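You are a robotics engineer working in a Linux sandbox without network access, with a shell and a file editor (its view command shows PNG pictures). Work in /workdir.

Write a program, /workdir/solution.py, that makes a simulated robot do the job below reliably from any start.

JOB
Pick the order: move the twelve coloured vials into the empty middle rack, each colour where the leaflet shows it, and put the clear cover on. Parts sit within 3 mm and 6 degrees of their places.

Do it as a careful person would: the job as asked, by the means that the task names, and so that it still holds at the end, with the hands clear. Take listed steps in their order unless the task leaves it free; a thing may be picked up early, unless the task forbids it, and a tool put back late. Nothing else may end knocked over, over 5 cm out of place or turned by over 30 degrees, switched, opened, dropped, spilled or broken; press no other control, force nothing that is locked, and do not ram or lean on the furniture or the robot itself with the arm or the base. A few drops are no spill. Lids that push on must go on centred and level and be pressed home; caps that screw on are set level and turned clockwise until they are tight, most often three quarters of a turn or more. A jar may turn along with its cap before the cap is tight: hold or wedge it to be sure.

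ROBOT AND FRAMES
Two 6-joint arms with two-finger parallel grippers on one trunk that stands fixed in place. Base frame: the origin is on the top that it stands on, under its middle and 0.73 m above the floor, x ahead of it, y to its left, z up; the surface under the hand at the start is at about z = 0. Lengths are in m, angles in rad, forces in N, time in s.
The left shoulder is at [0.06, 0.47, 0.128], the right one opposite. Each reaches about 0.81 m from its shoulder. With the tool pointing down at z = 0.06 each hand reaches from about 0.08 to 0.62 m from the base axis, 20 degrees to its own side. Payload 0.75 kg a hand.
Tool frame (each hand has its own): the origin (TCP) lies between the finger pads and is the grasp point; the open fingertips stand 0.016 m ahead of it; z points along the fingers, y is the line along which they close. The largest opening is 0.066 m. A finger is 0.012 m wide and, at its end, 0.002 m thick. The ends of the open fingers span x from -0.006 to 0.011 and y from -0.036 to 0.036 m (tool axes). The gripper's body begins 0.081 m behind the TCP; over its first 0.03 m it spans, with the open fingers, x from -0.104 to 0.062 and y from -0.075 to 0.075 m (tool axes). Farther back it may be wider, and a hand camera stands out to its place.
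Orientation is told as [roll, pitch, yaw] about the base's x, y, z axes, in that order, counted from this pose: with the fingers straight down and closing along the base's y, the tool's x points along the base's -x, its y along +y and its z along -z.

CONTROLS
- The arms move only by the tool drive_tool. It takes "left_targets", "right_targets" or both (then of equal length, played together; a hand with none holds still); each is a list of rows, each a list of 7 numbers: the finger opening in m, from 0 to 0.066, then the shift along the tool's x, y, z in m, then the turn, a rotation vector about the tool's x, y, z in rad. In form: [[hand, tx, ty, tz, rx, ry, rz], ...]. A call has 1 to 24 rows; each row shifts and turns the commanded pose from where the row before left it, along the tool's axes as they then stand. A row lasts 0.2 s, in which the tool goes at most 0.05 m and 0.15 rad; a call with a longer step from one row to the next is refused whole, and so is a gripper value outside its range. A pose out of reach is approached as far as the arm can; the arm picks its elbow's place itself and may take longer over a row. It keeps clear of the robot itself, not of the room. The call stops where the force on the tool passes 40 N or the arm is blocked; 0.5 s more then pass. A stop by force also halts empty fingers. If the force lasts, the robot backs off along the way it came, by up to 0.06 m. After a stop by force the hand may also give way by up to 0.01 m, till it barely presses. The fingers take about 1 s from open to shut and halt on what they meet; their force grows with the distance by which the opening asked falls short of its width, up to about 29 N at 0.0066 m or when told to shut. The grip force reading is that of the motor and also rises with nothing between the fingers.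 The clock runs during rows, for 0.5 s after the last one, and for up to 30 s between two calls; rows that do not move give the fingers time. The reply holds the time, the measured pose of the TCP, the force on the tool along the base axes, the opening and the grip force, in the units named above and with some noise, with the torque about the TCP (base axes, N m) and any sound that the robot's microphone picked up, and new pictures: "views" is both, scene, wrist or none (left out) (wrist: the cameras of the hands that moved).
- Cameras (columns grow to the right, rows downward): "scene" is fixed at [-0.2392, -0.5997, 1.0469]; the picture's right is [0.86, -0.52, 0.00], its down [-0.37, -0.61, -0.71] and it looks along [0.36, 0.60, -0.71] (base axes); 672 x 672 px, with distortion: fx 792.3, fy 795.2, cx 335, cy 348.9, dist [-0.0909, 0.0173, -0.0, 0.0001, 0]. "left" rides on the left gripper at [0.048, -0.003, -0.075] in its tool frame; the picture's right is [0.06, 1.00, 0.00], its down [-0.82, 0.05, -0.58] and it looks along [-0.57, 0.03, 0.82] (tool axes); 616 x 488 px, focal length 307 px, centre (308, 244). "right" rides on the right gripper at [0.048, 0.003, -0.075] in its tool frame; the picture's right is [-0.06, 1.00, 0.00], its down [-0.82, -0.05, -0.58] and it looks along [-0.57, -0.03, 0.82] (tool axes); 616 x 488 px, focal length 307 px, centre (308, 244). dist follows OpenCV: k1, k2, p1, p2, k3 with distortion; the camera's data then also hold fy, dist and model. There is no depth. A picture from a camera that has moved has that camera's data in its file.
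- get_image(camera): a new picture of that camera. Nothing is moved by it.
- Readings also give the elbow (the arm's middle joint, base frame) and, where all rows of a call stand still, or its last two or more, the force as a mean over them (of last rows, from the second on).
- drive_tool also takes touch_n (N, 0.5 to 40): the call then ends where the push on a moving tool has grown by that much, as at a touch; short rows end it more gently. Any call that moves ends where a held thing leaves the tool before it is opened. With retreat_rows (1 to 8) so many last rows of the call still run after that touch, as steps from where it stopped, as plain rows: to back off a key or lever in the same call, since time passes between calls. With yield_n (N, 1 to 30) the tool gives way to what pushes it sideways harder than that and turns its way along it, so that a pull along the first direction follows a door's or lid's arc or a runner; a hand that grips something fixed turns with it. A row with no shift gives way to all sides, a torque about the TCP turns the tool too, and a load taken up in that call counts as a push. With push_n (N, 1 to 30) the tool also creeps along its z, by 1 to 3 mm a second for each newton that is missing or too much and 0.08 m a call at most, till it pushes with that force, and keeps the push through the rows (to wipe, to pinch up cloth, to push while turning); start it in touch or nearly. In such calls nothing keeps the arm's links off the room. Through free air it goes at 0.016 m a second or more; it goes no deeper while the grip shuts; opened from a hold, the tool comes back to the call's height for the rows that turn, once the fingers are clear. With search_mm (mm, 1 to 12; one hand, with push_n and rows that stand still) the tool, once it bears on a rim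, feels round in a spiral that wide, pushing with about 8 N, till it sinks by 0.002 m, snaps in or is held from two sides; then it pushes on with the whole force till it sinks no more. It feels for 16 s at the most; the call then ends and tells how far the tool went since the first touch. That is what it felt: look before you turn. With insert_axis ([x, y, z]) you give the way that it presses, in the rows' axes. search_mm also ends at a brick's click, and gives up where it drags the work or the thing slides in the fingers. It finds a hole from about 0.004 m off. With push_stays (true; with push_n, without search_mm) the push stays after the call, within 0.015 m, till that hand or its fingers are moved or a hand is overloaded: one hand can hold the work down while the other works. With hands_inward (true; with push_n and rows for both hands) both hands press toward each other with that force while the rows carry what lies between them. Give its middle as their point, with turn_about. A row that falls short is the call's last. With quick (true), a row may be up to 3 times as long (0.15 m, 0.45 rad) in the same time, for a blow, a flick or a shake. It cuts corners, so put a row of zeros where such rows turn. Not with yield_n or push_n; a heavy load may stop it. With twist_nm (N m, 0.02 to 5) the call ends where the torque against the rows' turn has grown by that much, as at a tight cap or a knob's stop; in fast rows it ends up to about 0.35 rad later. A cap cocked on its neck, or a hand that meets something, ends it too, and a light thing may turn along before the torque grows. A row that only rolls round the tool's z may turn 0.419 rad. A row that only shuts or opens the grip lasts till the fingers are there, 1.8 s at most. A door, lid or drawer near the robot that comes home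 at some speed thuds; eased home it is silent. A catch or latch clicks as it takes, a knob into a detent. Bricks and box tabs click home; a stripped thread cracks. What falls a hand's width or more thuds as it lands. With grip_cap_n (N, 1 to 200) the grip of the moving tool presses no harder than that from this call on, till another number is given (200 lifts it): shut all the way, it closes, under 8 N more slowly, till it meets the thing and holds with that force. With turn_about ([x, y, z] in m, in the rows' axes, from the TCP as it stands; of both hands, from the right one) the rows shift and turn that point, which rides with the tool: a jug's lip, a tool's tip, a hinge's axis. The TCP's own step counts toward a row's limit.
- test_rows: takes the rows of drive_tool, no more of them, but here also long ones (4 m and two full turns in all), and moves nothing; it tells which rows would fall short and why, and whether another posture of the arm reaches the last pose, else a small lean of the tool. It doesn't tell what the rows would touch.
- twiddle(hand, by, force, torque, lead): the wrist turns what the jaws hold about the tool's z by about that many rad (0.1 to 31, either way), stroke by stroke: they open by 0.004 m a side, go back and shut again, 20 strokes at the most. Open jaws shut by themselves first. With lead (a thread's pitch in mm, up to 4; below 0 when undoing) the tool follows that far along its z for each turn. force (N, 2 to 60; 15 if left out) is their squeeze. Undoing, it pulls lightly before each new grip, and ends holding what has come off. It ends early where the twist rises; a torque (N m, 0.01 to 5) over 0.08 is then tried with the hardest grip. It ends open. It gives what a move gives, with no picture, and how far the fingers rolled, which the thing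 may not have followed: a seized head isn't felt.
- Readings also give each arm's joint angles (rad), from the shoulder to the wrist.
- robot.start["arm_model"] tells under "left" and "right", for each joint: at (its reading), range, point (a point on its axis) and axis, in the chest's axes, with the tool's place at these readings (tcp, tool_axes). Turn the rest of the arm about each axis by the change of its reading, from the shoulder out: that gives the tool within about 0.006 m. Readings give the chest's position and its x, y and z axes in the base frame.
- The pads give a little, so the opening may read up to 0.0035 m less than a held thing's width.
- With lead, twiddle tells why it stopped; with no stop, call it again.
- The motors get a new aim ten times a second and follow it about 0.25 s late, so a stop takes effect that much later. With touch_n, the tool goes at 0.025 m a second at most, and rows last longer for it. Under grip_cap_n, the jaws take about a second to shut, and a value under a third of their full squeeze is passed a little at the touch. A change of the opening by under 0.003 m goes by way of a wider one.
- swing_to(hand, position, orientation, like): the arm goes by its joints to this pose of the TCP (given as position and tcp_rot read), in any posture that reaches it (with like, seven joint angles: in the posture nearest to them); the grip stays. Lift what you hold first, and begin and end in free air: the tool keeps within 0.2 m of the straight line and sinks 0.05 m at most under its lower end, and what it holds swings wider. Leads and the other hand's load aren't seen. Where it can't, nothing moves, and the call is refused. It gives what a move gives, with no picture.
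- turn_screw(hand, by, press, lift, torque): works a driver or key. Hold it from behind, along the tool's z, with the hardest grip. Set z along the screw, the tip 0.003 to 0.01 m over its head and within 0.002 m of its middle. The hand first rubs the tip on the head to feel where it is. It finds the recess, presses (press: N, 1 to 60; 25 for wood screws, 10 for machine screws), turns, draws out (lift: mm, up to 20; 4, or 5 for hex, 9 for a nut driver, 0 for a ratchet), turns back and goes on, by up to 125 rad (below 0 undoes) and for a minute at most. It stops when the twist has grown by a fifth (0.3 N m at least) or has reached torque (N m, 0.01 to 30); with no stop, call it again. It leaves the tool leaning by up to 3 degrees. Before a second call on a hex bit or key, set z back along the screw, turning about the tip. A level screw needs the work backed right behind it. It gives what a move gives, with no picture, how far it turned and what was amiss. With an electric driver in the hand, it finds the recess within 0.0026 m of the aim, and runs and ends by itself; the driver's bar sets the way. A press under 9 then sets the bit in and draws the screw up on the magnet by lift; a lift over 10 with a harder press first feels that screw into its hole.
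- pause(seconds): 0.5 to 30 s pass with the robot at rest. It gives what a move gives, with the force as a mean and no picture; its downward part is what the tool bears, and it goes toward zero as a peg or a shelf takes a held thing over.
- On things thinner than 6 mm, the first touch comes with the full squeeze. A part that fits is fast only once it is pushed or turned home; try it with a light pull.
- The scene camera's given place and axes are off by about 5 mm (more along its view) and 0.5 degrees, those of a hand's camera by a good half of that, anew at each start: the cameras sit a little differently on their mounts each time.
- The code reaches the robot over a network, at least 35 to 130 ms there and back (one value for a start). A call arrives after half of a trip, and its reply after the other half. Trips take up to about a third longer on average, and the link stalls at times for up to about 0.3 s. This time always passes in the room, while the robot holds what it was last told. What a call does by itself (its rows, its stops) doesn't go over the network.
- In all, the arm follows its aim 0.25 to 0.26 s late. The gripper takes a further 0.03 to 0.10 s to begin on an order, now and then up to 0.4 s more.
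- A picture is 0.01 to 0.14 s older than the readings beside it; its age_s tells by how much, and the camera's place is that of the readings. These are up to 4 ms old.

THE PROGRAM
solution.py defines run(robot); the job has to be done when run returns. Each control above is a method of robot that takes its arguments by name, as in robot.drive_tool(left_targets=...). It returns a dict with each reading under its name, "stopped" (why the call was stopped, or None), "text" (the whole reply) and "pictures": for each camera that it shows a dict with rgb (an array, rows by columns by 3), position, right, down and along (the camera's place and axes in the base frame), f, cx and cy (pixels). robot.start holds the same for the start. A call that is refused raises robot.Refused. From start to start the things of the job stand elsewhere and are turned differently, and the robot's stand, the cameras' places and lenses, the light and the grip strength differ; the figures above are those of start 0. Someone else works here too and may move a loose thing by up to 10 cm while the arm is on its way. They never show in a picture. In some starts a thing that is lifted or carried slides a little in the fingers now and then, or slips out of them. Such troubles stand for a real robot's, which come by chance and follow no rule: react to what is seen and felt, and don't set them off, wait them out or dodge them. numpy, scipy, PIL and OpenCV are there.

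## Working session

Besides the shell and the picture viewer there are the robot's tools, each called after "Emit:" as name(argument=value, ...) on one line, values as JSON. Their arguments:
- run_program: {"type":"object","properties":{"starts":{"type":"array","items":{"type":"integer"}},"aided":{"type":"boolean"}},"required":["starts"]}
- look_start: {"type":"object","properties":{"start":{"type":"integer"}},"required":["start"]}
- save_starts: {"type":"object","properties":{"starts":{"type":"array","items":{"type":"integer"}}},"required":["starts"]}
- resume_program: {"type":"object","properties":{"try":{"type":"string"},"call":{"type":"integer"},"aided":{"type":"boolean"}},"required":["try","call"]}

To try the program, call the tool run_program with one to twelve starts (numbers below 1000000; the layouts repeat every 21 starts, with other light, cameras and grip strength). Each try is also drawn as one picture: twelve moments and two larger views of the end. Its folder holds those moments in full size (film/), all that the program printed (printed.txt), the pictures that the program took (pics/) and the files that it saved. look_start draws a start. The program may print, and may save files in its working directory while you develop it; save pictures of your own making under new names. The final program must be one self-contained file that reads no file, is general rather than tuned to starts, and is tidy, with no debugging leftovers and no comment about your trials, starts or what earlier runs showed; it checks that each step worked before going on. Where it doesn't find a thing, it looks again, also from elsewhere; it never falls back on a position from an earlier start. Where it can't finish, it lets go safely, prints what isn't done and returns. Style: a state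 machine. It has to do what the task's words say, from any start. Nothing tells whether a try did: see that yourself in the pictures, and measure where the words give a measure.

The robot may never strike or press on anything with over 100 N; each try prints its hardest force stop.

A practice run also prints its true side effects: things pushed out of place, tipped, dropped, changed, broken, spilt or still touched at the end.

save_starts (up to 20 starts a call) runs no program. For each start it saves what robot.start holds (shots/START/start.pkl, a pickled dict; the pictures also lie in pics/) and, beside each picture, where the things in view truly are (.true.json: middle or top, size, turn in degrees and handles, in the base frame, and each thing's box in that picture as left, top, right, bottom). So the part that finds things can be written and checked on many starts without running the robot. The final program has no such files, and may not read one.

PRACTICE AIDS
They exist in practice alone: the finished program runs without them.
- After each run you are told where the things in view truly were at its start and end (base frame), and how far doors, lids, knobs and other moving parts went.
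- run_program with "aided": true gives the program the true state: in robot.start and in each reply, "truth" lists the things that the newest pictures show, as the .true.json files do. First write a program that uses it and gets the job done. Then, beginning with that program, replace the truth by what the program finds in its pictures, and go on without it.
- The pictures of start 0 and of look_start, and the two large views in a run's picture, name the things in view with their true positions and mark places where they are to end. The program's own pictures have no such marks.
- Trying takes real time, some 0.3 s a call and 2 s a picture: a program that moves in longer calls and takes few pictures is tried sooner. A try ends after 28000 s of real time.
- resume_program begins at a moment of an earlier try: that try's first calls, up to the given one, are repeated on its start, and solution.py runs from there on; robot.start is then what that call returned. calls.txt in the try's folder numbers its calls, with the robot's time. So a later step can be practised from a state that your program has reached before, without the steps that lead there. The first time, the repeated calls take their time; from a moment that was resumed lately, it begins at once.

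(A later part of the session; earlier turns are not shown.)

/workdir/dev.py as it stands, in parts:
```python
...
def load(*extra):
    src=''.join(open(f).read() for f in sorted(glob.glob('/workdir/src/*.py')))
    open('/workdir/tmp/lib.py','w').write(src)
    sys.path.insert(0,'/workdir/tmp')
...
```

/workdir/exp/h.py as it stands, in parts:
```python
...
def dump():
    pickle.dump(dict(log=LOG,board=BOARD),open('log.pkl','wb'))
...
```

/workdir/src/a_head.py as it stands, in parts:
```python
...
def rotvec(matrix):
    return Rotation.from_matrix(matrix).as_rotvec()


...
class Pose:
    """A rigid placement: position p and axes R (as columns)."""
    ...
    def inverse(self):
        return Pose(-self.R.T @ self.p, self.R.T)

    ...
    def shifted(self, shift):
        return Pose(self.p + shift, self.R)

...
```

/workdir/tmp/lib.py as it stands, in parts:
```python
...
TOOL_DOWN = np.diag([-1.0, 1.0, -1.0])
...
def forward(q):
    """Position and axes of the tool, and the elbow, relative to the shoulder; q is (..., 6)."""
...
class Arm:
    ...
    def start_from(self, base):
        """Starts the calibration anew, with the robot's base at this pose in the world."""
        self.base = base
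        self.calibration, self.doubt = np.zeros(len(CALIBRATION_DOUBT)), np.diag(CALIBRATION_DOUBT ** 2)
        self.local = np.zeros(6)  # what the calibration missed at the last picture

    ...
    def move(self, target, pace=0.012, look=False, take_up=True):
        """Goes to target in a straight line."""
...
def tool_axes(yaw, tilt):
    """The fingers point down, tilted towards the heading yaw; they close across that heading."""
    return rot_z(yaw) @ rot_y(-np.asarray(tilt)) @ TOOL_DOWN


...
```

```bash
cd /workdir && cat src/g_leaflet.py src/h_cover.py exp/dbg.py build.py dev.py tmp/ed.py
```

```text
# ----------------------------------------------------------------------------------------------
# The leaflet and the towel. The leaflet's pose is that of its plan of the rack ("from above"),
# with x up the page, y to the left and z out of the page.
# ----------------------------------------------------------------------------------------------
LEAFLET_SLOPE, PLAN_HEIGHT, PLAN_SCALE = np.radians(60.0), 0.061, 1.07
PLAN_HALF, PLAN_DOTS = RACK_HALF * PLAN_SCALE, np.c_[WELL_GRID * PLAN_SCALE, np.zeros(12)]
PAGE_CENTRE, PAGE_HALF = np.array([0.083, 0.127, -0.05]), (0.152, 0.212, 0.05)


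def side_pieces(half, axis, sign, height, count, inset):
    """Pieces of one side of a level rectangle: both ends and a point outside."""
    cuts = np.linspace(-1, 1, count + 1) * (half[1 - axis] - inset)
    pieces = np.full((count, 3, 3), float(height))
    pieces[:, :, axis] = sign * (half[axis] + np.array([0, 0, 0.002]))
    pieces[:, :, 1 - axis] = np.stack([cuts[:-1], cuts[1:], cuts[:-1]], 1)
    return pieces


def rectangle_pieces(half, height, counts, inset=0.003):
    return np.concatenate([side_pieces(half, axis, sign, height, counts[axis], inset) for axis, sign in SIDES])


@dataclass
class Leaflet:
    pose: Pose

    def solid(self):
        return Solid(Pose(self.pose.apply(PAGE_CENTRE), self.pose.R), PAGE_HALF, margin=0.001)

    @staticmethod
    def edges(pose, eye):
        pieces = rectangle_pieces(PLAN_HALF, 0.0, (10, 7))
        return pieces, np.zeros(len(pieces), int)

    @staticmethod
    def strengths(colours, kind):
        sharp = rise(log_colour(colours[..., 0]))
        return sharp / 0.5 * ramp(np.roll(blueness(colours), 3, axis=1), 0.1, 0.3), rise(colours[..., 0])

    def read(self, views):
        """The colour for each well of the middle rack, or None where the views leave a doubt."""
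        dots = self.pose.apply(PLAN_DOTS[:, None] + np.c_[0.002 * circle(6), np.zeros(6)])
        around = self.pose.apply(PLAN_DOTS[:, None] + np.c_[0.012 * circle(8), np.zeros(8)])
        votes, count = np.zeros((12, 4)), np.zeros(12)
        for view in views:
            uv = view.project(dots)
            shown = view.shows(uv).all(1) & (self.pose.local(view.pose.p)[2] > 0.4 * np.linalg.norm(view.pose.p - self.pose.p))
            shown &= (blueness(sample(view.rgb, view.project(around))) > 0.2).mean(1) > 0.6
            shades = cap_shades(sample(view.rgb, uv).mean(1))[:, :4]
            shades[:, BLACK] *= 1 - shades[:, :3].max(1)
            votes, count = votes + shades * shown[:, None], count + shown
        ranked = np.sort(votes, 1)
        self.debug = votes / count[:, None]
        return votes.argmax(1) if (ranked[:, -1] > 1.5 * ranked[:, -2] + 0.2 * count + 0.3).all() else None


def find_leaflet(views):
    between = np.c_[WELL_GRID[WELL_GRID[:, 1] > -0.04] - (0, 0.015), np.zeros(9)] * PLAN_SCALE
    inside, outside = (rectangle_pieces(PLAN_HALF + out, 0.0, (4, 3), -0.002 + out)[:, :2].mean(1) for out in (-0.005, 0.005))
    pattern = np.concatenate([between, inside, PLAN_DOTS, outside])
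    is_blue = np.arange(len(pattern)) < len(between) + len(inside)
    places = grid(np.arange(0.17, 0.32, 0.004), np.arange(-0.3, 0.15, 0.004), PLAN_HEIGHT).reshape(-1, 3)
    masks, best = [ramp(blueness(cv2.blur(view.rgb, (3, 3))), 0.2, 0.4) for view in views], (0.45, None)
    for yaw in np.radians([-12, -6, 0, 6, 12]):
        axes = rot_z(yaw) @ rot_y(-LEAFLET_SLOPE)
        points, blue, count = places[:, None] + pattern @ axes.T, 0, 0.3
        for view, mask in zip(views, masks):
            uv = view.project(points)
            shown = view.shows(uv)
            blue, count = blue + sample(mask, uv) * shown, count + shown
        score = (blue / count)[:, is_blue].mean(1) - (blue / count)[:, ~is_blue].mean(1)
        if score.max() > best[0]:
            best = (score.max(), Pose(places[score.argmax()], axes))
    if best[1] is None:
        return None
    pose, share = fit_body(views, best[1], Leaflet, doubt([0.004, 0.003, 0.003], [0.01, 0.03, 0.04]))
    find_leaflet.debug = (best[0], share)
    return Leaflet(pose) if share > 0.4 else None


class Towel:
    """A heap wherever the views show yellow that is much larger than a cap; it serves as a solid."""
    corner, cell, top, margin = np.array([-0.4, -0.8]), 0.004, 0.055, 0.002

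    def __init__(self, views):
        points = grid(*(np.arange(low, -low, self.cell) for low in self.corner), 0.015)
        yellow, count = np.zeros((2, *points.shape[:2]))
        for view in views:
            mask = cv2.morphologyEx(cap_shades(view.rgb)[..., YELLOW], cv2.MORPH_CLOSE, np.ones((9, 9)))
            uv = view.project(points)
            shown = view.shows(uv) & (unit(view.pose.p - points)[..., 2] > 0.4)
            yellow, count = yellow + (sample(mask, uv) > 0.6) * shown, count + shown
        filled = cv2.morphologyEx((yellow > 0.6 * count).astype(np.uint8), cv2.MORPH_OPEN, np.ones((7, 7)))
        filled = cv2.morphologyEx(filled, cv2.MORPH_CLOSE, np.ones((9, 9)))
        outside, inside = (cv2.distanceTransform(part, cv2.DIST_L2, 5) for part in (1 - filled, filled))
        self.beside = self.cell * (np.minimum(outside, 100) - inside)

    def distance(self, points):
        beside = sample(self.beside, (points[..., 1::-1] - self.corner[::-1]) / self.cell) if points.size else 0.0
        return np.maximum(np.maximum(beside, points[..., 2] - self.top), 0.7 * (points[..., 2] - 0.018 + beside))


# ----------------------------------------------------------------------------------------------
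# The cover. Its pose is that of the middle of its rim, with its length along y as on the rack.
# ----------------------------------------------------------------------------------------------
COVER_HALF, COVER_TOP, COVER_WALL = np.array([0.0429, 0.0639]), 0.0405, 0.002
HANDLE_HALF, HANDLE_TOP = np.array([0.0059, 0.0238]), 0.059
COVER_OUTLINE, COVER_RIM, HANDLE_OUTLINE = range(3)


def tint(rgb):
    return log_colour(rgb) @ np.float32([-0.5, -0.5, 1.0])


@dataclass(eq=False)
class Cover(Thing):
    pose: Pose
    spheres = np.c_[rectangle_pieces(COVER_HALF, 0.0, (7, 5), 0.0)[:, :2].reshape(-1, 3), np.zeros(48)]
    gap, play = 0.036, doubt([0.002, 0.0007, 0.0015], [0.02, 0.04, 0.02])

    @property
    def seated(self):
        return (np.hypot(*self.pose.p[:2]) < 0.0022 and abs(self.pose.p[2] - RACK_LEDGE) < 0.002
                and self.pose.R[2, 2] > np.cos(0.04) and abs(self.pose.R[0, 1]) < 0.05)

    def solids(self):
        return [Solid(Pose(self.pose.apply(UP * top / 2), self.pose.R), (*half, top / 2))
                for half, top in ((COVER_HALF, COVER_TOP), (HANDLE_HALF, HANDLE_TOP))]

    @staticmethod
    def edges(pose, eye):
        """Pieces of the outlines of box and handle, and of the rim where it shows through the lid."""
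        eye, pieces, kinds = pose.local(eye), [], []
        for axis, sign in SIDES:
            beside = sign * eye[axis] > np.array([COVER_HALF[axis], HANDLE_HALF[axis]])
            wanted = [(COVER_OUTLINE, COVER_HALF, 0.0 if beside[0] else COVER_TOP - 0.0003, (12, 8)),
                      (HANDLE_OUTLINE, HANDLE_HALF, COVER_TOP if beside[1] else HANDLE_TOP - 0.0005, (7, 2))]
            if sign * eye[axis] < COVER_HALF[axis] - 0.02:
                wanted.append((COVER_RIM, COVER_HALF - COVER_WALL, 0.0, (8, 5)))
            for kind, half, height, counts in wanted:
                pieces.append(side_pieces(half, axis, sign, height, counts[axis], 0.002 if kind == HANDLE_OUTLINE else 0.004))
                kinds += [kind] * counts[axis]
        return np.concatenate(pieces), np.array(kinds)

    @staticmethod
    def strengths(colours, kind):
        bluer, change = rise(tint(colours)), np.linalg.norm(rise(log_colour(colours)), axis=-1)
        edge = np.clip(change / 0.2, 0, 1)
        strengths = (edge * ramp(-bluer, 0.0, 0.05), edge * ramp(bluer, 0.0, 0.05), change / 0.35)
        return np.choose(kind[:, None], strengths), np.linalg.norm(rise(colours), axis=-1)


def cover_maps(views, xs, ys):
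    """Over a grid, the views' mean of: the direction in which it gets bluer at the height of the cover's lid,
    and how much brighter than its surroundings it is at the height of the handle."""
    total, count = 0, 0.7
    lid, handle = grid(xs, ys, COVER_TOP + 0.006), grid(xs, ys, HANDLE_TOP + 0.004)
    for view in views:
        uv = view.project(lid)
        shown = view.shows(uv, 4) & (np.linalg.norm(lid - view.pose.p, axis=-1) < 0.33)
        slope = np.stack(np.gradient(sample(cv2.GaussianBlur(tint(view.rgb), (0, 0), 1.5), uv)), -1)
        level = sample(log_colour(view.rgb[..., 0]), view.project(handle))
        size = np.linalg.norm(slope, axis=-1, keepdims=True)
        far_side = ((view.pose.p - lid)[..., :2] * slope).sum(-1, keepdims=True) > -0.005 * size
        maps = np.dstack([slope * far_side / (size + 0.01), np.clip((level - cv2.blur(level, (11, 11))) / 0.2, -1, 1)])
        total, count = total + maps * shown[..., None], count + shown[..., None]
    return (total / count * ~within(lid, RACKS, RACK_HALF + 0.003)[..., None]).astype(np.float32)


def find_cover(views, hints):
    """The cover, beside the racks or near one of the poses in hints; None if the views don't show it."""
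    cell, reach, found = 0.003, 28, [(1.0, pose) for pose in hints]
    xs, ys = np.arange(-0.36, 0.25, cell), np.arange(-0.6, 0.6, cell)
    maps = cover_maps(views, xs, ys)
    for yaw in np.radians(np.arange(0, 180, 4)):
        template = np.zeros((2 * reach + 1, 2 * reach + 1, 3), np.float32)
        for half, counts, edge, bright in ((COVER_HALF, (80, 54), 1.0, 0.0), (HANDLE_HALF - 0.003, (40, 4), 0.0, 0.25),
                                           (HANDLE_HALF + 0.008, (30, 30), 0.0, -0.25)):
            pieces = rectangle_pieces(half, 0.0, counts, 0.0) @ rot_z(yaw).T
            at = np.rint(pieces[:, 0] / cell).astype(int) + reach
            values = edge * unit(pieces[:, 0] - pieces[:, 2]) + bright * UP
            np.add.at(template, (at[:, 0], at[:, 1]), values / len(pieces))
        score = cv2.matchTemplate(maps, template, cv2.TM_CCORR)
        for i, j in np.argwhere((score == cv2.dilate(score, np.ones((15, 15)))) & (score > 0.15)):
            found.append((score[i, j], Pose(np.array([xs[i + reach], ys[j + reach], 0.006]), rot_z(yaw))))
    best, tried = (0.45, None), []
    for _, pose in sorted(found, key=lambda entry: -entry[0]):
        if len(tried) < 48 and all(np.linalg.norm(other.step_to(pose) * [1, 1, 1, 0, 0, 0.1]) > 0.015 for other in tried):
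            tried.append(pose)
            cover, near = Cover(pose), [view for view in views if np.linalg.norm(view.pose.p - pose.p) < 0.37]
            if near and cover.refit(near, doubt(0.003, [0.05, 0.05, 0.04])) > 0.25:
                share = cover.refit(near, doubt(0.001, 0.02))
                cover.debug = (_, share, len(tried))
                best = max(best, (share, cover), key=lambda entry: entry[0])
    return best[1]
import pickle, json, time, traceback, os
np.set_printoptions(precision=1,suppress=True,linewidth=220)
ST=int(os.getcwd().split('start')[-1]); OUT=open('out.txt','w'); LOG=[]; G={'state':'','calls':0,'t0':time.time()}
def say(*a): print(*a,file=OUT,flush=True)
def board_true(st):
    T=json.load(open(f'/workdir/shots/{st%21}/pics/000_scene.true.json'))['things']
    b=[t['centre'] for t in T if t['name'].startswith('black') and abs(t['centre'][2]-0.035)<0.001]
    b=max(b,key=lambda c:c[0]); return np.array([b[0]-0.06,b[1]-0.245,0])
BOARD=board_true(ST)
def things(r):
    t=r.get('truth') or []
    return t['things'] if isinstance(t,dict) else t
class Spy:
    def __init__(s,r): s.r=r; s.start=r.start; s.Refused=r.Refused
    def __getattr__(s,n):
        def f(**k):
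            G['calls']+=1; rep=getattr(s.r,n)(**k); G['last']=rep
            if rep.get('pictures'): G['pics']=rep['pictures']; G['truth']=things(rep)
            if rep.get('stopped') or 'sound' in rep.get('text','').lower() or 'out of reach' in rep.get('text',''): say('   TEXT',rep['text'][:700].replace('\n',' | '))
            return rep
        return f
_pic=Arm.picture
def picture(A):
    v=_pic(A); v.arm=A; pic={k:x for k,x in G['pics'][A.side].items() if k!='rgb'}
    v.l=dict(tag=G['state'],side=A.side,pic=pic,png=cv2.imencode('.png',v.rgb)[1],width=A.width,truth=G.get('truth',[]),q=A.q,call=G['calls'],view=v,arm=A,tool=(A.tool.p,A.tool.R),mount=(A.mount.p,A.mount.R)); v.n=len(LOG); LOG.append(v.l); G['view']=v
    return v
Arm.picture=picture
_loc=Arm.locate
def locate(A,v,vials):
    ok=_loc(A,v,vials); v.l['mount']=(A.mount.p,A.mount.R); t=v.pose@A.mount.inverse(); v.l['tool']=(t.p,t.R)
    if not ok or (G['state']!='survey' and np.abs(v.innovation[:3]).max()>0.0015): say('   pic',v.n,A.side,'loc',ok,getattr(v,'innovation',np.zeros(6))*1000,(float(v.debug[4].mean().round(2)),len(v.debug[4])) if hasattr(v,'debug') else '')
    return ok
Arm.locate=locate
_creep=Arm.creep
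def creep(A,target,point=FINGERTIP,**k):
    tr=[]; mv=A.move
    def move(*a,**kk):
        mv(*a,**kk); m=(A.tool.apply(point)-target.apply(point))*1000; u=unit((A.tool.p-A.frames()[0].p)*[1,1,0])
        tr.append([m@u,np.cross(u,m)[2],m[2],G['last'][A.side+'_wrist_force'][2]])
    A.move=move
    try: r=_creep(A,target,point,**k); return r
    finally:
        del A.move
        if tr: tr=np.array(tr); say('   creep r',tr[:,0],'t',tr[:,1],'z',tr[:,2].round(0),'F',tr[:,3].round(0))
Arm.creep=creep
_refit=Thing.refit
def refit(th,views,spread):
    g=th.pose; r=_refit(th,views,spread)
    if G['state']!='survey' and views:
        c=th.solid().pose.p if isinstance(th,Vial) else th.pose.apply(UP*0.0295); T=[t for t in views[-1].l['truth'] if ('vial' in t['name'])==isinstance(th,Vial)]
        t=min(T,key=lambda t:np.linalg.norm(np.array(t['centre'])-BOARD-c),default=None); A=views[-1].arm
        views[-1].l.setdefault('fits',[]).append((getattr(th,'colour',-1),(g.p,g.R),(th.pose.p,th.pose.R),spread,r))
        G['fits']=G.get('fits',[])+[(r,th.pose,' '.join(map(str,['   fit pic',views[-1].n,round(r,2),'step',g.step_to(th.pose)*1000,'tilt',np.degrees(np.arccos(min(1,th.pose.R[2,2]))).round(1),*(('err(tool)',A.tool.R.T@(c-np.array(t['centre'])+BOARD)*1000,'true tilt',t['tilt']) if t else ())])))]
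        if not G.get('inhand'): say(G['fits'][-1][2])
    return r
Thing.refit=refit
_lal=Job.look_at_load
def lal(J):
    G['inhand']=True; G['fits']=[]
    try: _lal(J)
    finally: G['inhand']=False
    f=min(G['fits'],key=lambda f:np.linalg.norm(f[1].step_to(J.thing.pose))); say(f[2].replace('fit','held'),[round(float(x[0]),2) for x in G['fits']] if len(G['fits'])>1 else '')
Job.look_at_load=lal
_cv=cap_votes
def cap_votes(views,points,colour):
    r=_cv(views,points,colour)
    if np.ndim(points)==1: say('   votes',COLOURS[colour],round(float(r[0]),2),len(views))
    return r
def wrap(name):
    f=getattr(Job,name)
    def g(J):
        G['state']=name; say(name.upper(),'call',G['calls'],'t',G.get('last',{}).get('time'),'real',round(time.time()-G['t0']))
        try: r=f(J)
        except Exception as e: say('  TROUBLE',repr(e)); raise
        if name=='survey':
            say('   ',[(COLOURS[v.colour][0],(v.pose.p*1000).round().astype(int).tolist(),round(float(v.score),2)) for v in J.vials],J.cover and J.cover.pose.p*1000)
            if STOP_AFTER_SURVEY: return State.DONE
        if name in('choose','carry','choose_cover') and J.move and J.move.arm and r.name in('TAKE','INSERT','SET_DOWN'):
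            m=J.move; say('   ->',r.name,m.arm.side,getattr(J.thing,'colour',None),J.thing.pose.p*1000,'well',J.planner and J.planner.well,'val',round(m.value,1),'beta',np.degrees(np.arctan2(-m.hold.R[0,2],-m.hold.R[2,2])).round(),'hold',m.hold.p*1000,'tool',m.tool.p*1000,'q',m.arm.joints_for(m.tool.p,m.tool.R))
        return r
    setattr(Job,name,g)
for s in State:
    if s is not State.DONE: wrap(s.name.lower())
STOP_AFTER_SURVEY=False
def run(robot):
    J=None
    try: J=Job(Spy(robot)); J.run()
    except Exception: say(traceback.format_exc()); print(traceback.format_exc()[-600:])
    finally:
        say('END call',G['calls'],'real',round(time.time()-G['t0']),'troubles',J.troubles,'picks',J.picks)
        for l in LOG: v=l.pop('view'); l.pop('arm'); l.update(free=np.packbits(v.free),p=v.pose.p,R=v.pose.R,ok=v.located)
        pickle.dump(dict(log=LOG,board=BOARD,arms=[(a.base.p,a.base.R,a.calibration) for a in J.arms]),open('log.pkl','wb'))
import glob,sys
src=''.join(open(f).read() for f in sorted(glob.glob('/workdir/src/*.py')))
for f in sys.argv[1:]: src+='\n\n'+open(f).read()
open('/workdir/solution.py','w').write(src)
compile(src,'solution.py','exec')
print(len(src.splitlines()),'lines')
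import glob,pickle,json,sys,time
def load(*extra):
    src=''.join(open(f).read() for f in sorted(glob.glob('/workdir/src/*.py')))
    open('/workdir/tmp/lib.py','w').write(src)
    sys.path.insert(0,'/workdir/tmp')
load()
from lib import *
from tools import montage
np.set_printoptions(precision=2,suppress=True,linewidth=200)
def board_true(st):
    T=json.load(open(f'/workdir/shots/{st%21}/pics/000_scene.true.json'))['things']
    b=[t['centre'] for t in T if t['name'].startswith('black') and abs(t['centre'][2]-0.035)<0.001]
    b=max(b,key=lambda c:c[0]); return np.array([b[0]-0.06,b[1]-0.245,0])
def draw_loc(v,s=1):
    im=cv2.resize(v.rgb[...,::-1],None,fx=s,fy=s,interpolation=cv2.INTER_CUBIC).copy()
    if hasattr(v,'debug'):
        m,k,o,w,a=v.debug
        for uv,ok,ww in zip(v.project(m),a,w):
            cv2.circle(im,tuple(np.rint((uv+.5)*s-.5).astype(int).tolist()),2,(0,255,0) if ok else (0,0,255) if ww>.2 else (255,0,255),-1)
    return im
def load_views(run):
    D=pickle.load(open(f'/workdir/runs/{run}/log.pkl','rb')); out=[]
    for l in D['log']:
        if 'png' in l: l['pic']['rgb']=cv2.imdecode(l['png'],1)
        v=View(l['pic']); v.pose=Pose(l['p'],l['R']); v.free=np.unpackbits(l['free'])[:v.free.size].reshape(v.free.shape)
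        v.tag=l['tag']; v.side=l['side']; v.l=l; v.located=l['ok'] is not False; out.append(v)
    return out
def truth(st):
    out=[]
    for s in (st%21,st%21+21):
      for c in ('scene','left','right'):
        try: T=json.load(open(f'/workdir/shots/{s}/pics/000_{c}.true.json'))['things']
        except FileNotFoundError: continue
        for t in T:
            p=np.array(t['centre'])-board_true(st)
            if not any(o['name']==t['name'] and np.linalg.norm(o['p']-p)<0.004 for o in out): out.append(dict(t,p=p))
    if st%21==19: out.append(dict(name='yellow capped vial',p=np.array([0.487,-0.116,0.024])-board_true(19),tilt=0,yaw=0))
    return out
RUNS=[r[14:] for r in sorted(glob.glob('/workdir/runs/010*'),key=lambda r:int(r.split('start')[1]))]+['009_start4']
def start_of(run): return int(run.split('start')[1])
NEW=[r[14:] for r in sorted(glob.glob('/workdir/runs/011*'),key=lambda r:int(r.split('start')[1]))]
class Rb: pass
def arms_of(run):
    st=start_of(run); r=Rb(); r.start=pickle.load(open(f'/workdir/shots/{st%21}/start.pkl','rb')); r.Refused=KeyError
    J=Job(r)
    for a in J.arms: a.start_from(Pose(-board_true(st),np.eye(3)))
    return J
def sub(path,*pairs):
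    path='/workdir/'+path; s=open(path).read()
    for a,b in pairs:
        assert s.count(a)==1,(path,a,s.count(a))
        s=s.replace(a,b)
    open(path,'w').write(s)
def between(path,a,b):
    s=open('/workdir/'+path).read(); i=s.index(a); return s[i:s.index(b,i)] if b else s[i:]
```

```bash
cd /workdir && grep -n "TEXT" runs/014_start0/out.txt | head -3; grep -n -B12 -m1 "TEXT" runs/014_start0/out.txt | cut -c1-400; cat runs/014_start0/calls.txt | sed -n 1,5p | cut -c1-300; ls runs/014_start0
```

```text
71:   TEXT time: 243.4 | left_position: [0.1451, 0.3477, 0.0425] | left_tcp_rot: [0.005, 0.22, -0.15] | left_wrist_force: [2.0, -0.4, 3.7] | left_torque: [0.15, 0.13, -0.04] | left_opening: 0.0259 | left_grip_force: 0.1 | left_joint angles: [0.792, -0.351, 0.0, 2.62, 0.145, 1.058, 0.557] | left_elbow: [0.0269, 0.5039, 0.4301] | left hand out of reach, approached as far as the arm can: row 1 (row 1: the arm would meet the robot's body; short by 0.003 m and 0.0 rad) | right_position: [0.2546, -0.4484, 0.2213] | right_tcp_rot: [-0.045, -0.061, -0.03] | right_wrist_force: [3.0, 0.7, 1.2] | right_torque: [0.07, -0.13, 0.0] | right_opening: 0.022 | right_grip_force: 0.0 | right_joint angles: [0.171, -0.579, 0.0, 2.121, -0.058, 1.55, 0.201]
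85:   TEXT time: 335.8 | left_position: [0.1362, 0.3439, 0.0583] | left_tcp_rot: [-0.044, 0.03, 3.0] | left_wrist_force: [0.2, -0.8, 3.1] | left_torque: [0.09, 0.12, 0.04] | left_opening: 0.0259 | left_grip_force: 0.1 | left_joint angles: [1.094, -0.546, 0.0, 2.669, -0.059, 1.037, -2.159] | left_elbow: [0.0119, 0.563, 0.415] | left hand out of reach, approached as far as the arm can: row 4 (row 4: the arm would meet the robot's body; short by 0.007 m and 0.0 rad) | right_position: [0.2541, -0.4454, 0.2205] | right_tcp_rot: [-0.047, -0.054, -0.021] | right_wrist_force: [2.9, 0.9, 0.6] | right_torque: [0.01, -0.06, 0.03] | right_opening: 0.0657 | right_grip_force: 0.0 | right_joint angles: [0.183, -0.576, 0.0, 2.121, -0.056, 1.553, 0.2
98:   TEXT time: 431.5 | left_position: [0.141, 0.3471, 0.0602] | left_tcp_rot: [0.033, -0.002, -0.143] | left_wrist_force: [1.6, -0.1, 2.9] | left_torque: [0.09, 0.15, 0.0] | left_opening: 0.0259 | left_grip_force: 0.1 | left_joint angles: [1.018, -0.545, 0.0, 2.662, -0.026, 1.051, 0.888] | left_elbow: [0.0049, 0.5592, 0.4159] | left hand out of reach, approached as far as the arm can: row 3 (row 3: the arm would meet the robot's body; short by 0.004 m and 0.0 rad) | right_position: [0.2572, -0.4484, 0.2275] | right_tcp_rot: [-0.049, -0.049, -0.028] | right_wrist_force: [3.3, 1.1, 1.7] | right_torque: [0.06, 0.04, 0.01] | right_opening: 0.0657 | right_grip_force: 0.1 | right_joint angles: [0.168, -0.56, 0.0, 2.089, -0.058, 1.576, 0.
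59-INSERT call 134 t 198.9 real 320
60-   held pic 40 0.9 step [ 0.   0.4 -0.5 -7.4  0.7  0. ] tilt 1.1 err(tool) [ 0.5  0.4 -0.2] true tilt 1 
61-   held pic 41 0.83 step [  0.1   0.2  -0.2 -13.4   2.4   0.1] tilt 0.7 err(tool) [0.9 0.6 0.4] true tilt 0 
62-   creep r [ 0.2  0.9 -1.1 -1.   1.9  1.6  0.8  0.3  0.   0.4 -0.2 -1.3 -0.2  0.1  0.3  0.6 -0.4] t [-1.9  0.5  0.3 -0.6 -1.1 -0.3  1.2  1.4  0.8 -0.8 -0.5 -0.6 -0.7 -0.7 -0.2 -0.1 -0. ] z [26. 25. 20. 20. 25. 25. 24. 22. 20. 17. 12. 10.  9.  6.  2.  1. -2.] F [ 0.  0. -1. -2. -2. -2. -0.  2.  2.  2.  2.  2.  2.  3.  3.  3.  0.]
63-   creep r [ 0.1  0.4 -0.6 -3.1  0.1  0.6  0.5] t [-0.4 -0.2 -0.   0.1  0.1 -0.   0.3] z [ -7.  -9. -10. -10.  -5.  -4.   0.] F [-2.  1. -1. -4. -2. -4. -4.]
64-   fit pic 42 0.92 step [-0.2  0.2  0.2  0.3 -1.1 -0. ] tilt 0.1 err(tool) [ 0.8 -0.1 -0.3] true tilt 0
65-   votes red 0.53 1
66-CHOOSE call 162 t 226.8 real 367
67-   -> TAKE left 2 [-176.8  256.2    7. ] well 4 val -7.8 beta -105.0 hold [24.6  0.  19.2] tool [-148.7  254.1   20.2] q [-0.8 -0.1  2.5 -0.2  1.  -0.5]
68-TAKE call 162 t 226.8 real 373
69-   fit pic 43 0.75 step [ 0.1 -0.2 -0.1  0.   0.3 14.1] tilt 92.0 err(tool) [ 1.1  0.  -1.3] true tilt 89
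70-   fit pic 44 0.73 step [-0.1 -0.1 -0.1  0.   0.3  3.6] tilt 92.0 err(tool) [ 1.2 -0.1 -1.1] true tilt 89
71:   TEXT time: 243.4 | left_position: [0.1451, 0.3477, 0.0425] | left_tcp_rot: [0.005, 0.22, -0.15] | left_wrist_force: [2.0, -0.4, 3.7] | left_torque: [0.15, 0.13, -0.04] | left_opening: 0.0259 | left_grip_force: 0.1 | left_joint angles: [0.792, -0.351, 0.0, 2.62, 0.145, 1.058, 0.557] | left_elbow: [0.0269, 0.5039, 0.4301] | left hand out of reach, approached as far as the arm can: row 1 (row 1
1 3.0 s drive_tool
2 5.0 s drive_tool
3 7.3 s drive_tool
4 9.2 s drive_tool
5 12.2 s drive_tool
calls.txt
film
film.png
out.txt
pics
printed.txt
solution.py
```

```bash
cd /workdir && grep -n -A40 -m1 "^CHOOSE_COVER" runs/014_start8/out.txt | cut -c1-420
```

```text
264:CHOOSE_COVER call 505 t 640.0 real 1023
265-   -> TAKE right None [-107.  -166.     7.6] well 11 val -0.6 beta 10.0 hold [12.2  0.  62.2] tool [-107.9 -165.3   71. ] q [ 1.1  0.3  1.8  0.2  1.  -1.4]
266-TAKE call 505 t 640.0 real 1023
267-   pic 101 right loc False [0. 0. 0. 0. 0. 0.] (0.43, 21)
268-   fit pic 101 0.72 step [-0.4 -0.5  0.4  0.5  0.7  1.8] tilt 0.1 err(tool) [0.1 0.6 0.5] true tilt 0
269-   creep r [-0.1  0.1 -0.5 -0.3 -0.2  0.7] t [-0.5 -0.5 -0.8 -0.6 -0.3  1.4] z [18. 13.  9.  6.  2. -0.] F [3. 3. 3. 2. 3. 4.]
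270-CARRY call 516 t 658.0 real 1045
271-   held pic 102 0.82 step [-0.1  0.1  0.2  1.4  1.4 -1. ] tilt 0.4 err(tool) [-0.6  1.3  0. ] true tilt 0 
272-PUT_COVER call 516 t 658.0 real 1045
273-   held pic 103 0.71 step [ 0.   0.2 -0.1  3.1 -0.5 -2.9] tilt 0.4 err(tool) [ 0.4 -0.4  0.5] true tilt 1 
274-   held pic 104 0.53 step [  1.1   3.6  -7.3  74.6 -31.6  24.8] tilt 4.2 err(tool) [-1.5 -0.2  2. ] true tilt 0 [0.32, 0.53, 0.38, 0.44, 0.2, 0.28, 0.21, 0.4]
275-CARRY call 519 t 665.1 real 1058
276-   held pic 105 0.51 step [ 0.3  0.4 -0.2  4.8 -6.8  9.8] tilt 4.3 err(tool) [-1.5 -0.1  1.5] true tilt 1 [0.51, 0.61, 0.49, 0.38, 0.33, 0.44, 0.22, 0.34]
277-   -> SET_DOWN right None [ 1.1  1.6 75.3] well 11 val 0.0 beta 5.0 hold [ 9.7 -1.4 68.6] tool [-109.6 -163.1   77.2] q [ 1.2  0.3  1.7  0.1  1.1 -1.2]
278-SET_DOWN call 519 t 665.1 real 1058
279-   held pic 106 0.76 step [  1.1  -2.2   0.8 -48.7 -16.2 -20.5] tilt 1.9 err(tool) [-0.6  0.6  0.5] true tilt 4 
280-   TEXT time: 671.8 | left_position: [0.2517, 0.4379, 0.2211] | left_tcp_rot: [0.009, 0.023, -0.043] | left_wrist_force: [1.2, -0.7, -0.9] | left_torque: [0.0, 0.02, 0.0] | left_opening: 0.0222 | left_grip_force: 0.1 | left_joint angles: [0.171, -0.532, 0.0, 2.089, -0.005, 1.609, 0.126] | left_elbow: [-0.0391, 0.4871, 0.4169] | right_position: [0.181, -0.1212, 0.0961] | right_tcp_rot: [-0.005, -0.122, 2.409] | ri
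281-  TROUBLE Trouble('the right arm stopped: stopped in row 6 (right hand): the held thing left the tool; the commanded pose is now the measured one')
282-RECOVER call 522 t 671.8 real 1069
283-SURVEY call 522 t 671.8 real 1069
284-  TROUBLE Trouble('there is no free way')
285-RECOVER call 522 t 671.8 real 1069
286-SURVEY call 522 t 671.8 real 1069
287-  TROUBLE Trouble('there is no free way')
288-RECOVER call 522 t 671.8 real 1069
289-SURVEY call 522 t 671.8 real 1069
290-  TROUBLE Trouble('there is no free way')
291-RECOVER call 522 t 671.8 real 1069
292-SURVEY call 522 t 671.8 real 1069
293-  TROUBLE Trouble('there is no free way')
294-RECOVER call 522 t 671.8 real 1070
295-SURVEY call 522 t 671.8 real 1070
296-  TROUBLE Trouble('there is no free way')
297-RECOVER call 522 t 671.8 real 1070
298-SURVEY call 522 t 671.8 real 1070
299-  TROUBLE Trouble('there is no free way')
300-RECOVER call 522 t 671.8 real 1070
301-SURVEY call 522 t 671.8 real 1070
302-  TROUBLE Trouble('there is no free way')
303-RECOVER call 522 t 671.8 real 1070
304-SURVEY call 522 t 671.8 real 1070
```

```bash
cd /workdir && grep -o "left_position: \[[^]]*\] | left_tcp_rot: \[[^]]*\]\|left_joint angles: \[[^]]*\]\|(row [^)]*)" runs/014_start0/out.txt | paste - - - | cut -c1-260; grep -n "TAKE left 2" runs/014_start0/out.txt | cut -c1-200; python3 - <<'E'
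import pickle
s=pickle.load(open('/workdir/shots/0/start.pkl','rb'))
import pprint; pprint.pprint(s['arm_model']['left'])
E
```

```text
left_position: [0.1451, 0.3477, 0.0425] | left_tcp_rot: [0.005, 0.22, -0.15]	left_joint angles: [0.792, -0.351, 0.0, 2.62, 0.145, 1.058, 0.557]	(row 1: the arm would meet the robot's body; short by 0.003 m and 0.0 rad)
left_position: [0.1362, 0.3439, 0.0583] | left_tcp_rot: [-0.044, 0.03, 3.0]	left_joint angles: [1.094, -0.546, 0.0, 2.669, -0.059, 1.037, -2.159]	(row 4: the arm would meet the robot's body; short by 0.007 m and 0.0 rad)
left_position: [0.141, 0.3471, 0.0602] | left_tcp_rot: [0.033, -0.002, -0.143]	left_joint angles: [1.018, -0.545, 0.0, 2.662, -0.026, 1.051, 0.888]	(row 3: the arm would meet the robot's body; short by 0.004 m and 0.0 rad)
left_position: [0.1411, 0.3466, 0.0603] | left_tcp_rot: [0.02, 0.005, -0.138]	left_joint angles: [1.0, -0.548, 0.0, 2.662, -0.009, 1.047, 0.867]	(row 4: the arm would meet the robot's body; short by 0.011 m and 0.0 rad)
left_position: [0.1411, 0.3469, 0.0599] | left_tcp_rot: [0.031, 0.015, -0.136]	left_joint angles: [0.998, -0.534, 0.0, 2.656, -0.009, 1.054, 0.866]	(row 3: the arm would meet the robot's body; short by 0.004 m and 0.0 rad)
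left_position: [0.1466, 0.3489, 0.0915] | left_tcp_rot: [0.014, -0.002, -0.124]	left_joint angles: [0.965, -0.621, 0.0, 2.587, -0.01, 1.185, 0.845]	(row 18: the arm would meet the robot's body; short by 0.004 m and 0.0 rad)
left_position: [0.1427, 0.3467, 0.0586] | left_tcp_rot: [0.03, -0.009, -0.147]	left_joint angles: [1.016, -0.541, 0.0, 2.665, -0.03, 1.037, 0.883]	(row 4: the arm would meet the robot's body; short by 0.013 m and 0.0 rad)
left_position: [0.1423, 0.3474, 0.093] | left_tcp_rot: [0.009, -0.004, -0.138]	left_joint angles: [0.99, -0.634, 0.0, 2.588, -0.009, 1.192, 0.855]	(row 18: the arm would meet the robot's body; short by 0.005 m and 0.0 rad)
left_position: [0.1415, 0.3475, 0.0603] | left_tcp_rot: [0.033, -0.003, -0.143]	left_joint angles: [1.016, -0.546, 0.0, 2.662, -0.026, 1.051, 0.885]	(row 3: the arm would meet the robot's body; short by 0.005 m and 0.0 rad)
left_position: [0.1427, 0.3482, 0.0598] | left_tcp_rot: [0.03, 0.021, -0.137]	left_joint angles: [0.977, -0.532, 0.0, 2.655, -0.003, 1.054, 0.841]	(row 3: the arm would meet the robot's body; short by 0.005 m and 0.0 rad)
left_position: [0.1384, 0.3476, 0.0642] | left_tcp_rot: [-0.037, 0.019, 3.002]	left_joint angles: [1.052, -0.572, 0.0, 2.662, -0.044, 1.07, -2.208]	(row 3: the arm would meet the robot's body; short by 0.009 m and 0.0 rad)
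left_position: [0.1414, 0.3468, 0.0595] | left_tcp_rot: [0.039, 0.003, -0.138]	left_joint angles: [1.016, -0.534, 0.0, 2.658, -0.024, 1.051, 0.89]	(row 3: the arm would meet the robot's body; short by 0.004 m and 0.0 rad)
left_position: [0.141, 0.3467, 0.0581] | left_tcp_rot: [0.035, 0.026, -0.145]	left_joint angles: [0.993, -0.52, 0.0, 2.653, -0.003, 1.051, 0.85]	(row 3: the arm would meet the robot's body; short by 0.003 m and 0.0 rad)
left_position: [0.1424, 0.347, 0.0582] | left_tcp_rot: [0.033, 0.004, -0.138]	left_joint angles: [1.005, -0.532, 0.0, 2.662, -0.021, 1.04, 0.878]	(row 4: the arm would meet the robot's body; short by 0.013 m and 0.0 rad)
left_position: [0.1428, 0.3469, 0.0589] | left_tcp_rot: [0.036, -0.004, -0.14]	left_joint angles: [1.014, -0.536, 0.0, 2.66, -0.03, 1.042, 0.888]	(row 3: the arm would meet the robot's body; short by 0.003 m and 0.0 rad)
left_position: [0.1434, 0.347, 0.0577] | left_tcp_rot: [0.031, -0.002, -0.138]	left_joint angles: [1.004, -0.532, 0.0, 2.663, -0.024, 1.035, 0.878]	(row 4: the arm would meet the robot's body; short by 0.009 m and 0.0 rad)
37:   -> TAKE left 2 [ 19.1 -90.   49.3] well 2 val -0.2 beta -0.0 hold [ 3.3  0.  12. ] tool [ 20.7 -92.9  61.3] q [-1.1  0.9  0.8  0.   1.4  0. ]
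67:   -> TAKE left 2 [-176.8  256.2    7. ] well 4 val -7.8 beta -105.0 hold [24.6  0.  19.2] tool [-148.7  254.1   20.2] q [-0.8 -0.1  2.5 -0.2  1.  -0.5]
81:   -> TAKE left 2 [-176.7  256.2    6.4] well 4 val -7.9 beta 90.0 hold [-18.7   0.   13.5] tool [-158.3  255.    20.3] q [-1.1 -0.2  2.6  0.1  0.8  2.2]
95:   -> TAKE left 2 [-176.5  256.4    6.5] well 4 val -7.8 beta -90.0 hold [25.3  0.  13.5] tool [-151.3  254.8   20. ] q [-1.  -0.2  2.6  0.   0.8 -0.9]
113:   -> TAKE left 2 [177.2 139.2   7.3] well 4 val -7.7 beta -90.0 hold [15.3  0.  13.5] tool [161.3 140.   20. ] q [-0.6  0.7  1.4  0.1  1.   2.7]
128:   -> TAKE left 2 [105.2  17.   14.3] well 4 val -4.5 beta -52.0 hold [ 3.3  0.  13.5] tool [106.7  22.5  27. ] q [-0.6  0.7  1.5 -0.8  0.9  1.8]
146:   -> TAKE left 2 [-240.4  120.4   41.1] well 4 val -0.2 beta -0.0 hold [ 3.3  0.  12. ] tool [-240.4  117.1   53.1] q [-1.6  0.1  2.1  0.   0.9  0. ]
228:   -> TAKE left 2 [-176.7  256.2    7. ] well 9 val -8.4 beta -90.0 hold [25.3  0.  13.5] tool [-151.3  254.6   20.2] q [-1.  -0.2  2.5  0.   0.8 -0.9]
246:   -> TAKE left 2 [-176.7  256.4    6.5] well 9 val -8.5 beta -90.0 hold [25.3  0.  13.5] tool [-151.2  255.    19.6] q [-1.  -0.2  2.5  0.   0.8 -0.9]
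264:   -> TAKE left 2 [-176.6  256.4    6.6] well 9 val -8.5 beta -90.0 hold [25.3  0.  13.5] tool [-151.1  255.    19.7] q [-1.  -0.2  2.5  0.   0.8 -0.9]
285:   -> TAKE left 2 [-176.6  256.4    6.4] well 9 val -8.5 beta -90.0 hold [25.3  0.  13.5] tool [-151.3  255.    19.8] q [-1.  -0.2  2.6  0.   0.8 -0.9]
308:   -> TAKE left 2 [-176.7  256.5    6.8] well 9 val -8.4 beta -90.0 hold [25.3  0.  13.5] tool [-151.4  254.9   20. ] q [-1.  -0.2  2.5  0.   0.8 -0.9]
329:   -> TAKE left 2 [-176.7  256.6    6.6] well 9 val -8.4 beta -90.0 hold [25.3  0.  13.5] tool [-151.3  255.1   19.9] q [-1.  -0.2  2.5  0.   0.8 -0.9]
352:   -> TAKE left 2 [-176.8  256.5    7. ] well 9 val -8.4 beta -90.0 hold [25.3  0.  13.5] tool [-151.3  255.1   19.9] q [-1.  -0.2  2.5 -0.   0.8 -0.8]
377:   -> TAKE left 2 [-176.7  256.5    6.8] well 9 val -8.4 beta 90.0 hold [-18.7   0.   13.5] tool [-158.2  255.3   20.5] q [-1.1 -0.2  2.6  0.   0.8  2.2]
398:   -> TAKE left 2 [-176.8  256.3    6.5] well 9 val -8.4 beta -90.0 hold [25.3  0.  13.5] tool [-151.5  255.3   19.9] q [-1.  -0.2  2.5  0.   0.8 -0.9]
421:   -> TAKE left 2 [-176.7  256.5    7. ] well 9 val -8.4 beta -90.0 hold [25.3  0.  13.5] tool [-151.1  255.1   19.8] q [-1.  -0.2  2.5 -0.   0.8 -0.8]
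443:   -> TAKE left 2 [-176.6  256.3    6.9] well 9 val -8.4 beta -90.0 hold [25.3  0.  13.5] tool [-151.3  254.8   20.2] q [-1.  -0.2  2.5  0.   0.8 -0.9]
465:   -> TAKE left 2 [-176.7  256.6    6.6] well 9 val -8.5 beta -90.0 hold [25.3  0.  13.5] tool [-151.4  255.    20. ] q [-1.  -0.2  2.5  0.   0.8 -0.9]
486:   -> TAKE left 2 [-176.7  256.4    6.9] well 9 val -8.4 beta -90.0 hold [25.3  0.  13.5] tool [-151.4  254.9   20.3] q [-1.  -0.2  2.5  0.   0.8 -0.9]
{'at': [0.13055, -0.18588, 0.0, 1.50029, 0.0014, 1.84202, 0.13073],
 'axis': [[0.0, 0.0, -1.0],
          [0.1301, 0.9915, 0.0],
          [0.0, 0.0, 0.0],
          [0.1301, 0.9915, 0.0],
          [-0.9591, 0.1259, -0.2537],
          [0.1305, 0.9915, -0.0013],
          [0.0148, -0.0006, 0.9999]],
 'point': [[0.06, 0.47, -0.048],
           [0.06, 0.47, 0.0],
           [0.06, 0.47, 0.0],
           [0.063, 0.4696, 0.3059],
           [0.2549, 0.4444, 0.3566],
           [0.3508, 0.4318, 0.382],
           [0.3492, 0.4319, 0.2773]],
 'range': [[-3.05433, 3.05433],
           [-1.81514, 1.22173],
           [0.0, 0.0],
           [0.03491, 3.10669],
           [-3.05433, 3.05433],
           [-1.8326, 2.19911],
           [-3.05433, 3.05433]],
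 'slides': [False, False, False, False, False, False, False],
 'tcp': [0.3479, 0.432, 0.1823],
 'tool_axes': [[-0.9999, -0.0007, 0.014],
               [-0.0007, 1.0, 0.0006],
               [-0.014, 0.0006, -0.9999]]}
```

View /workdir/start0/pics/000_scene.png

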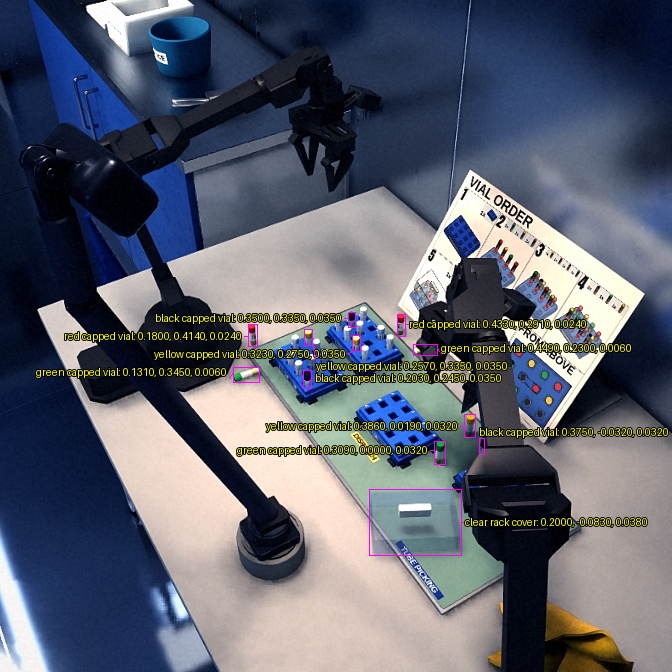

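```bash
cd /workdir && cat > exp/keepout.py <<'E'
import pickle,re
def run(robot):
    out=[]
    for side in ('left',):
        A=Arm(robot,side); A.start_from(Pose(np.zeros(3),np.eye(3)))
        A.move(Pose(np.array([0.25,0.3,0.2]),TOOL_DOWN),0.03)
        first=True
        for ang in (-30,-57,-85):
          u=np.array([np.cos(np.radians(ang)),np.sin(np.radians(ang)),0])
          for z in (0.02,0.07):
            for yaw in range(-150,151,30):
              for tilt in ((-45,-20,0,20,45) if z<0.05 else (0,)):
                R=tool_axes(np.radians(yaw+ang),np.radians(tilt))
                p=np.r_[A.shoulder[:2],z]+u*0.27
                cur=Pose(*forward(A.command)[:2]).shifted(A.shoulder)
                st=cur.inverse()@Pose(p,R)
                rows=[[0.026,*st.p,*rotvec(st.R)]]+[[0.026,*(R.T@(-u*0.008)),0,0,0]]*23
                rows=[[float(v) for v in r] for r in rows]
                try: t=robot.test_rows(**{side+'_targets':rows})['text']
                except robot.Refused as e: t='REFUSED '+str(e)
                out.append((side,ang,z,yaw,tilt,t))
    pickle.dump(out,open('ko.pkl','wb'))
    print(out[0][-1][:600])
E
python3 build.py exp/keepout.py
```

```text
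1805 lines
```

Emit:
run_program(starts=[0], aided=true)

```text
start 0: the program ran to its end; ended at 27 s after 199 calls; force stops 0; side effects: none; picture: runs/015_start0/film.png
truly, at the start (base frame, m): red capped vial middle [0.433, 0.291, 0.024], turned -55.0 degrees; black capped vial middle [0.35, 0.335, 0.035], turned -76.0 degrees; green capped vial middle [0.449, 0.23, 0.006], turned 87.0 degrees; yellow capped vial middle [0.323, 0.275, 0.035], turned -68.0 degrees; yellow capped vial middle [0.257, 0.335, 0.035], turned -139.0 degrees; green capped vial middle [0.131, 0.345, 0.006], turned -92.0 degrees; red capped vial middle [0.18, 0.414, 0.024], turned 42.0 degrees; black capped vial middle [0.203, 0.245, 0.035], turned -88.0 degrees; black capped vial middle [0.375, -0.032, 0.032], turned -75.0 degrees; red capped vial middle [0.363, -0.187, 0.032], turned 175.0 degrees; green capped vial middle [0.309, 0.0, 0.032], turned 124.0 degrees; yellow capped vial middle [0.386, 0.019, 0.032], turned 111.0 degrees; clear rack cover middle [0.2, -0.083, 0.038], turned -29.0 degrees; white capped vial middle [0.35, -0.065, 0.035], turned -94.0 degrees; white capped vial middle [0.323, -0.095, 0.035], turned -132.0 degrees; white capped vial middle [0.377, -0.065, 0.035], turned -35.0 degrees
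truly, at the end (base frame, m): red capped vial middle [0.433, 0.291, 0.024], turned -55.0 degrees; black capped vial middle [0.35, 0.335, 0.035], turned -76.0 degrees; green capped vial middle [0.449, 0.23, 0.006], turned 87.0 degrees; yellow capped vial middle [0.323, 0.275, 0.035], turned -68.0 degrees; yellow capped vial middle [0.257, 0.335, 0.035], turned -139.0 degrees; green capped vial middle [0.131, 0.345, 0.006], turned -92.0 degrees; red capped vial middle [0.18, 0.414, 0.024], turned 42.0 degrees; black capped vial middle [0.203, 0.245, 0.035], turned -88.0 degrees; black capped vial middle [0.375, -0.032, 0.032], turned -75.0 degrees; red capped vial middle [0.363, -0.187, 0.032], turned 175.0 degrees; green capped vial middle [0.309, 0.0, 0.032], turned 124.0 degrees; yellow capped vial middle [0.386, 0.019, 0.032], turned 111.0 degrees; clear rack cover middle [0.2, -0.083, 0.038], turned -29.0 degrees; white capped vial middle [0.257, 0.305, 0.035], turned -99.0 degrees; white capped vial middle [0.257, 0.275, 0.035], turned -66.0 degrees; white capped vial middle [0.23, 0.275, 0.035], turned -25.0 degrees
left hand would fall short: row 6, 7, 8, 9, 10, 11, 12, 13, 14, 15, 16, 17, 18, 19, 20, 21, 22, 23, 24 (row 6: the arm would meet the robot's body; short by 0.009 m and 0.0 rad; no clear posture reaches the last pose from here)
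```

```bash
cd /workdir && python3 - <<'E'
import pickle,re,collections
D=pickle.load(open('runs/015_start0/ko.pkl','rb'))
tab=collections.OrderedDict()
why=collections.Counter()
for side,ang,z,yaw,tilt,t in D:
    m=re.search(r'row ([\d, ]+) \(row (\d+): ([^;]*);',t)
    if m:
        rows=[int(x) for x in m.group(1).split(',')]
        k=rows[-1]
        while k-1 in rows: k-=1
        r=round(270-8*(k-1)); why[m.group(3)]+=1
        s=f"{r}{m.group(3)[4] if 0 else ('b' if 'body' in m.group(3) else 'j')}{'*' if k!=rows[0] else ''}"
    else: s='ok'
    tab.setdefault((ang,z,tilt),[]).append(s)
print(why)
print(' '*16,*[f'{y:>6}' for y in range(-150,151,30)])
for k,v in tab.items(): print(f'{str(k):16}',*[f'{s:>6}' for s in v])
E
```

```text
Counter({"the arm would meet the robot's body": 173, 'joint 6 at its end (1 is at the shoulder)': 22, "the arm can't take that pose from this posture": 3})
                   -150   -120    -90    -60    -30      0     30     60     90    120    150
(-30, 0.02, -45)   230b   206b   174b   150b   126b   110b   126b   142b   166b   206b   230b
(-30, 0.02, -20)   222b   190b   174b   158b   134b   110b   126b   158b   166b   182b   214b
(-30, 0.02, 0)     270j   174b   166b   174b   150b   126b   150b   174b   166b   174b   150b
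(-30, 0.02, 20)    270j   158b   166b   182b   174b   198b   174b   182b   166b   158b   134b
(-30, 0.02, 45)    270j   142b   166b   206b   214b  214j*   206b   206b   174b   150b   126b
(-30, 0.07, 0)     270j   150b   158b   158b   142b   118b   134b   150b   150b   150b   134b
(-57, 0.02, -45)   270j   198b   166b   142b   118b   110b   134b   142b   174b   214b   238b
(-57, 0.02, -20)   270j   190b   166b   150b   126b   110b   134b   166b   166b   182b   222b
(-57, 0.02, 0)     270j   166b   166b   166b   142b   126b   158b   174b   166b   166b   142b
(-57, 0.02, 20)    270j   158b   166b   182b   182b   198b   174b   182b   166b   150b   126b
(-57, 0.02, 45)    270j   142b   174b   206b   206b   270j   214b   198b   166b   134b   110b
(-57, 0.07, 0)     270j   150b   150b   150b   126b   118b   142b   158b   150b   150b   126b
(-85, 0.02, -45)   270j   270j   174b   142b   126b   110b   118b   134b   166b   198b   238b
(-85, 0.02, -20)   270j   270j   174b   158b   134b   110b   126b   150b   158b   182b   222b
(-85, 0.02, 0)     270j   270j   158b   166b   150b   126b   150b   158b   158b   166b   150b
(-85, 0.02, 20)    270j   270j   166b   182b   174b   190b   182b   182b   182b   158b   134b
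(-85, 0.02, 45)    270j   270j   166b   198b   206b   270j   198b   206b   174b   142b   126b
(-85, 0.07, 0)     270j   270j   150b   150b   142b   118b   126b   142b   150b   150b   134b
```

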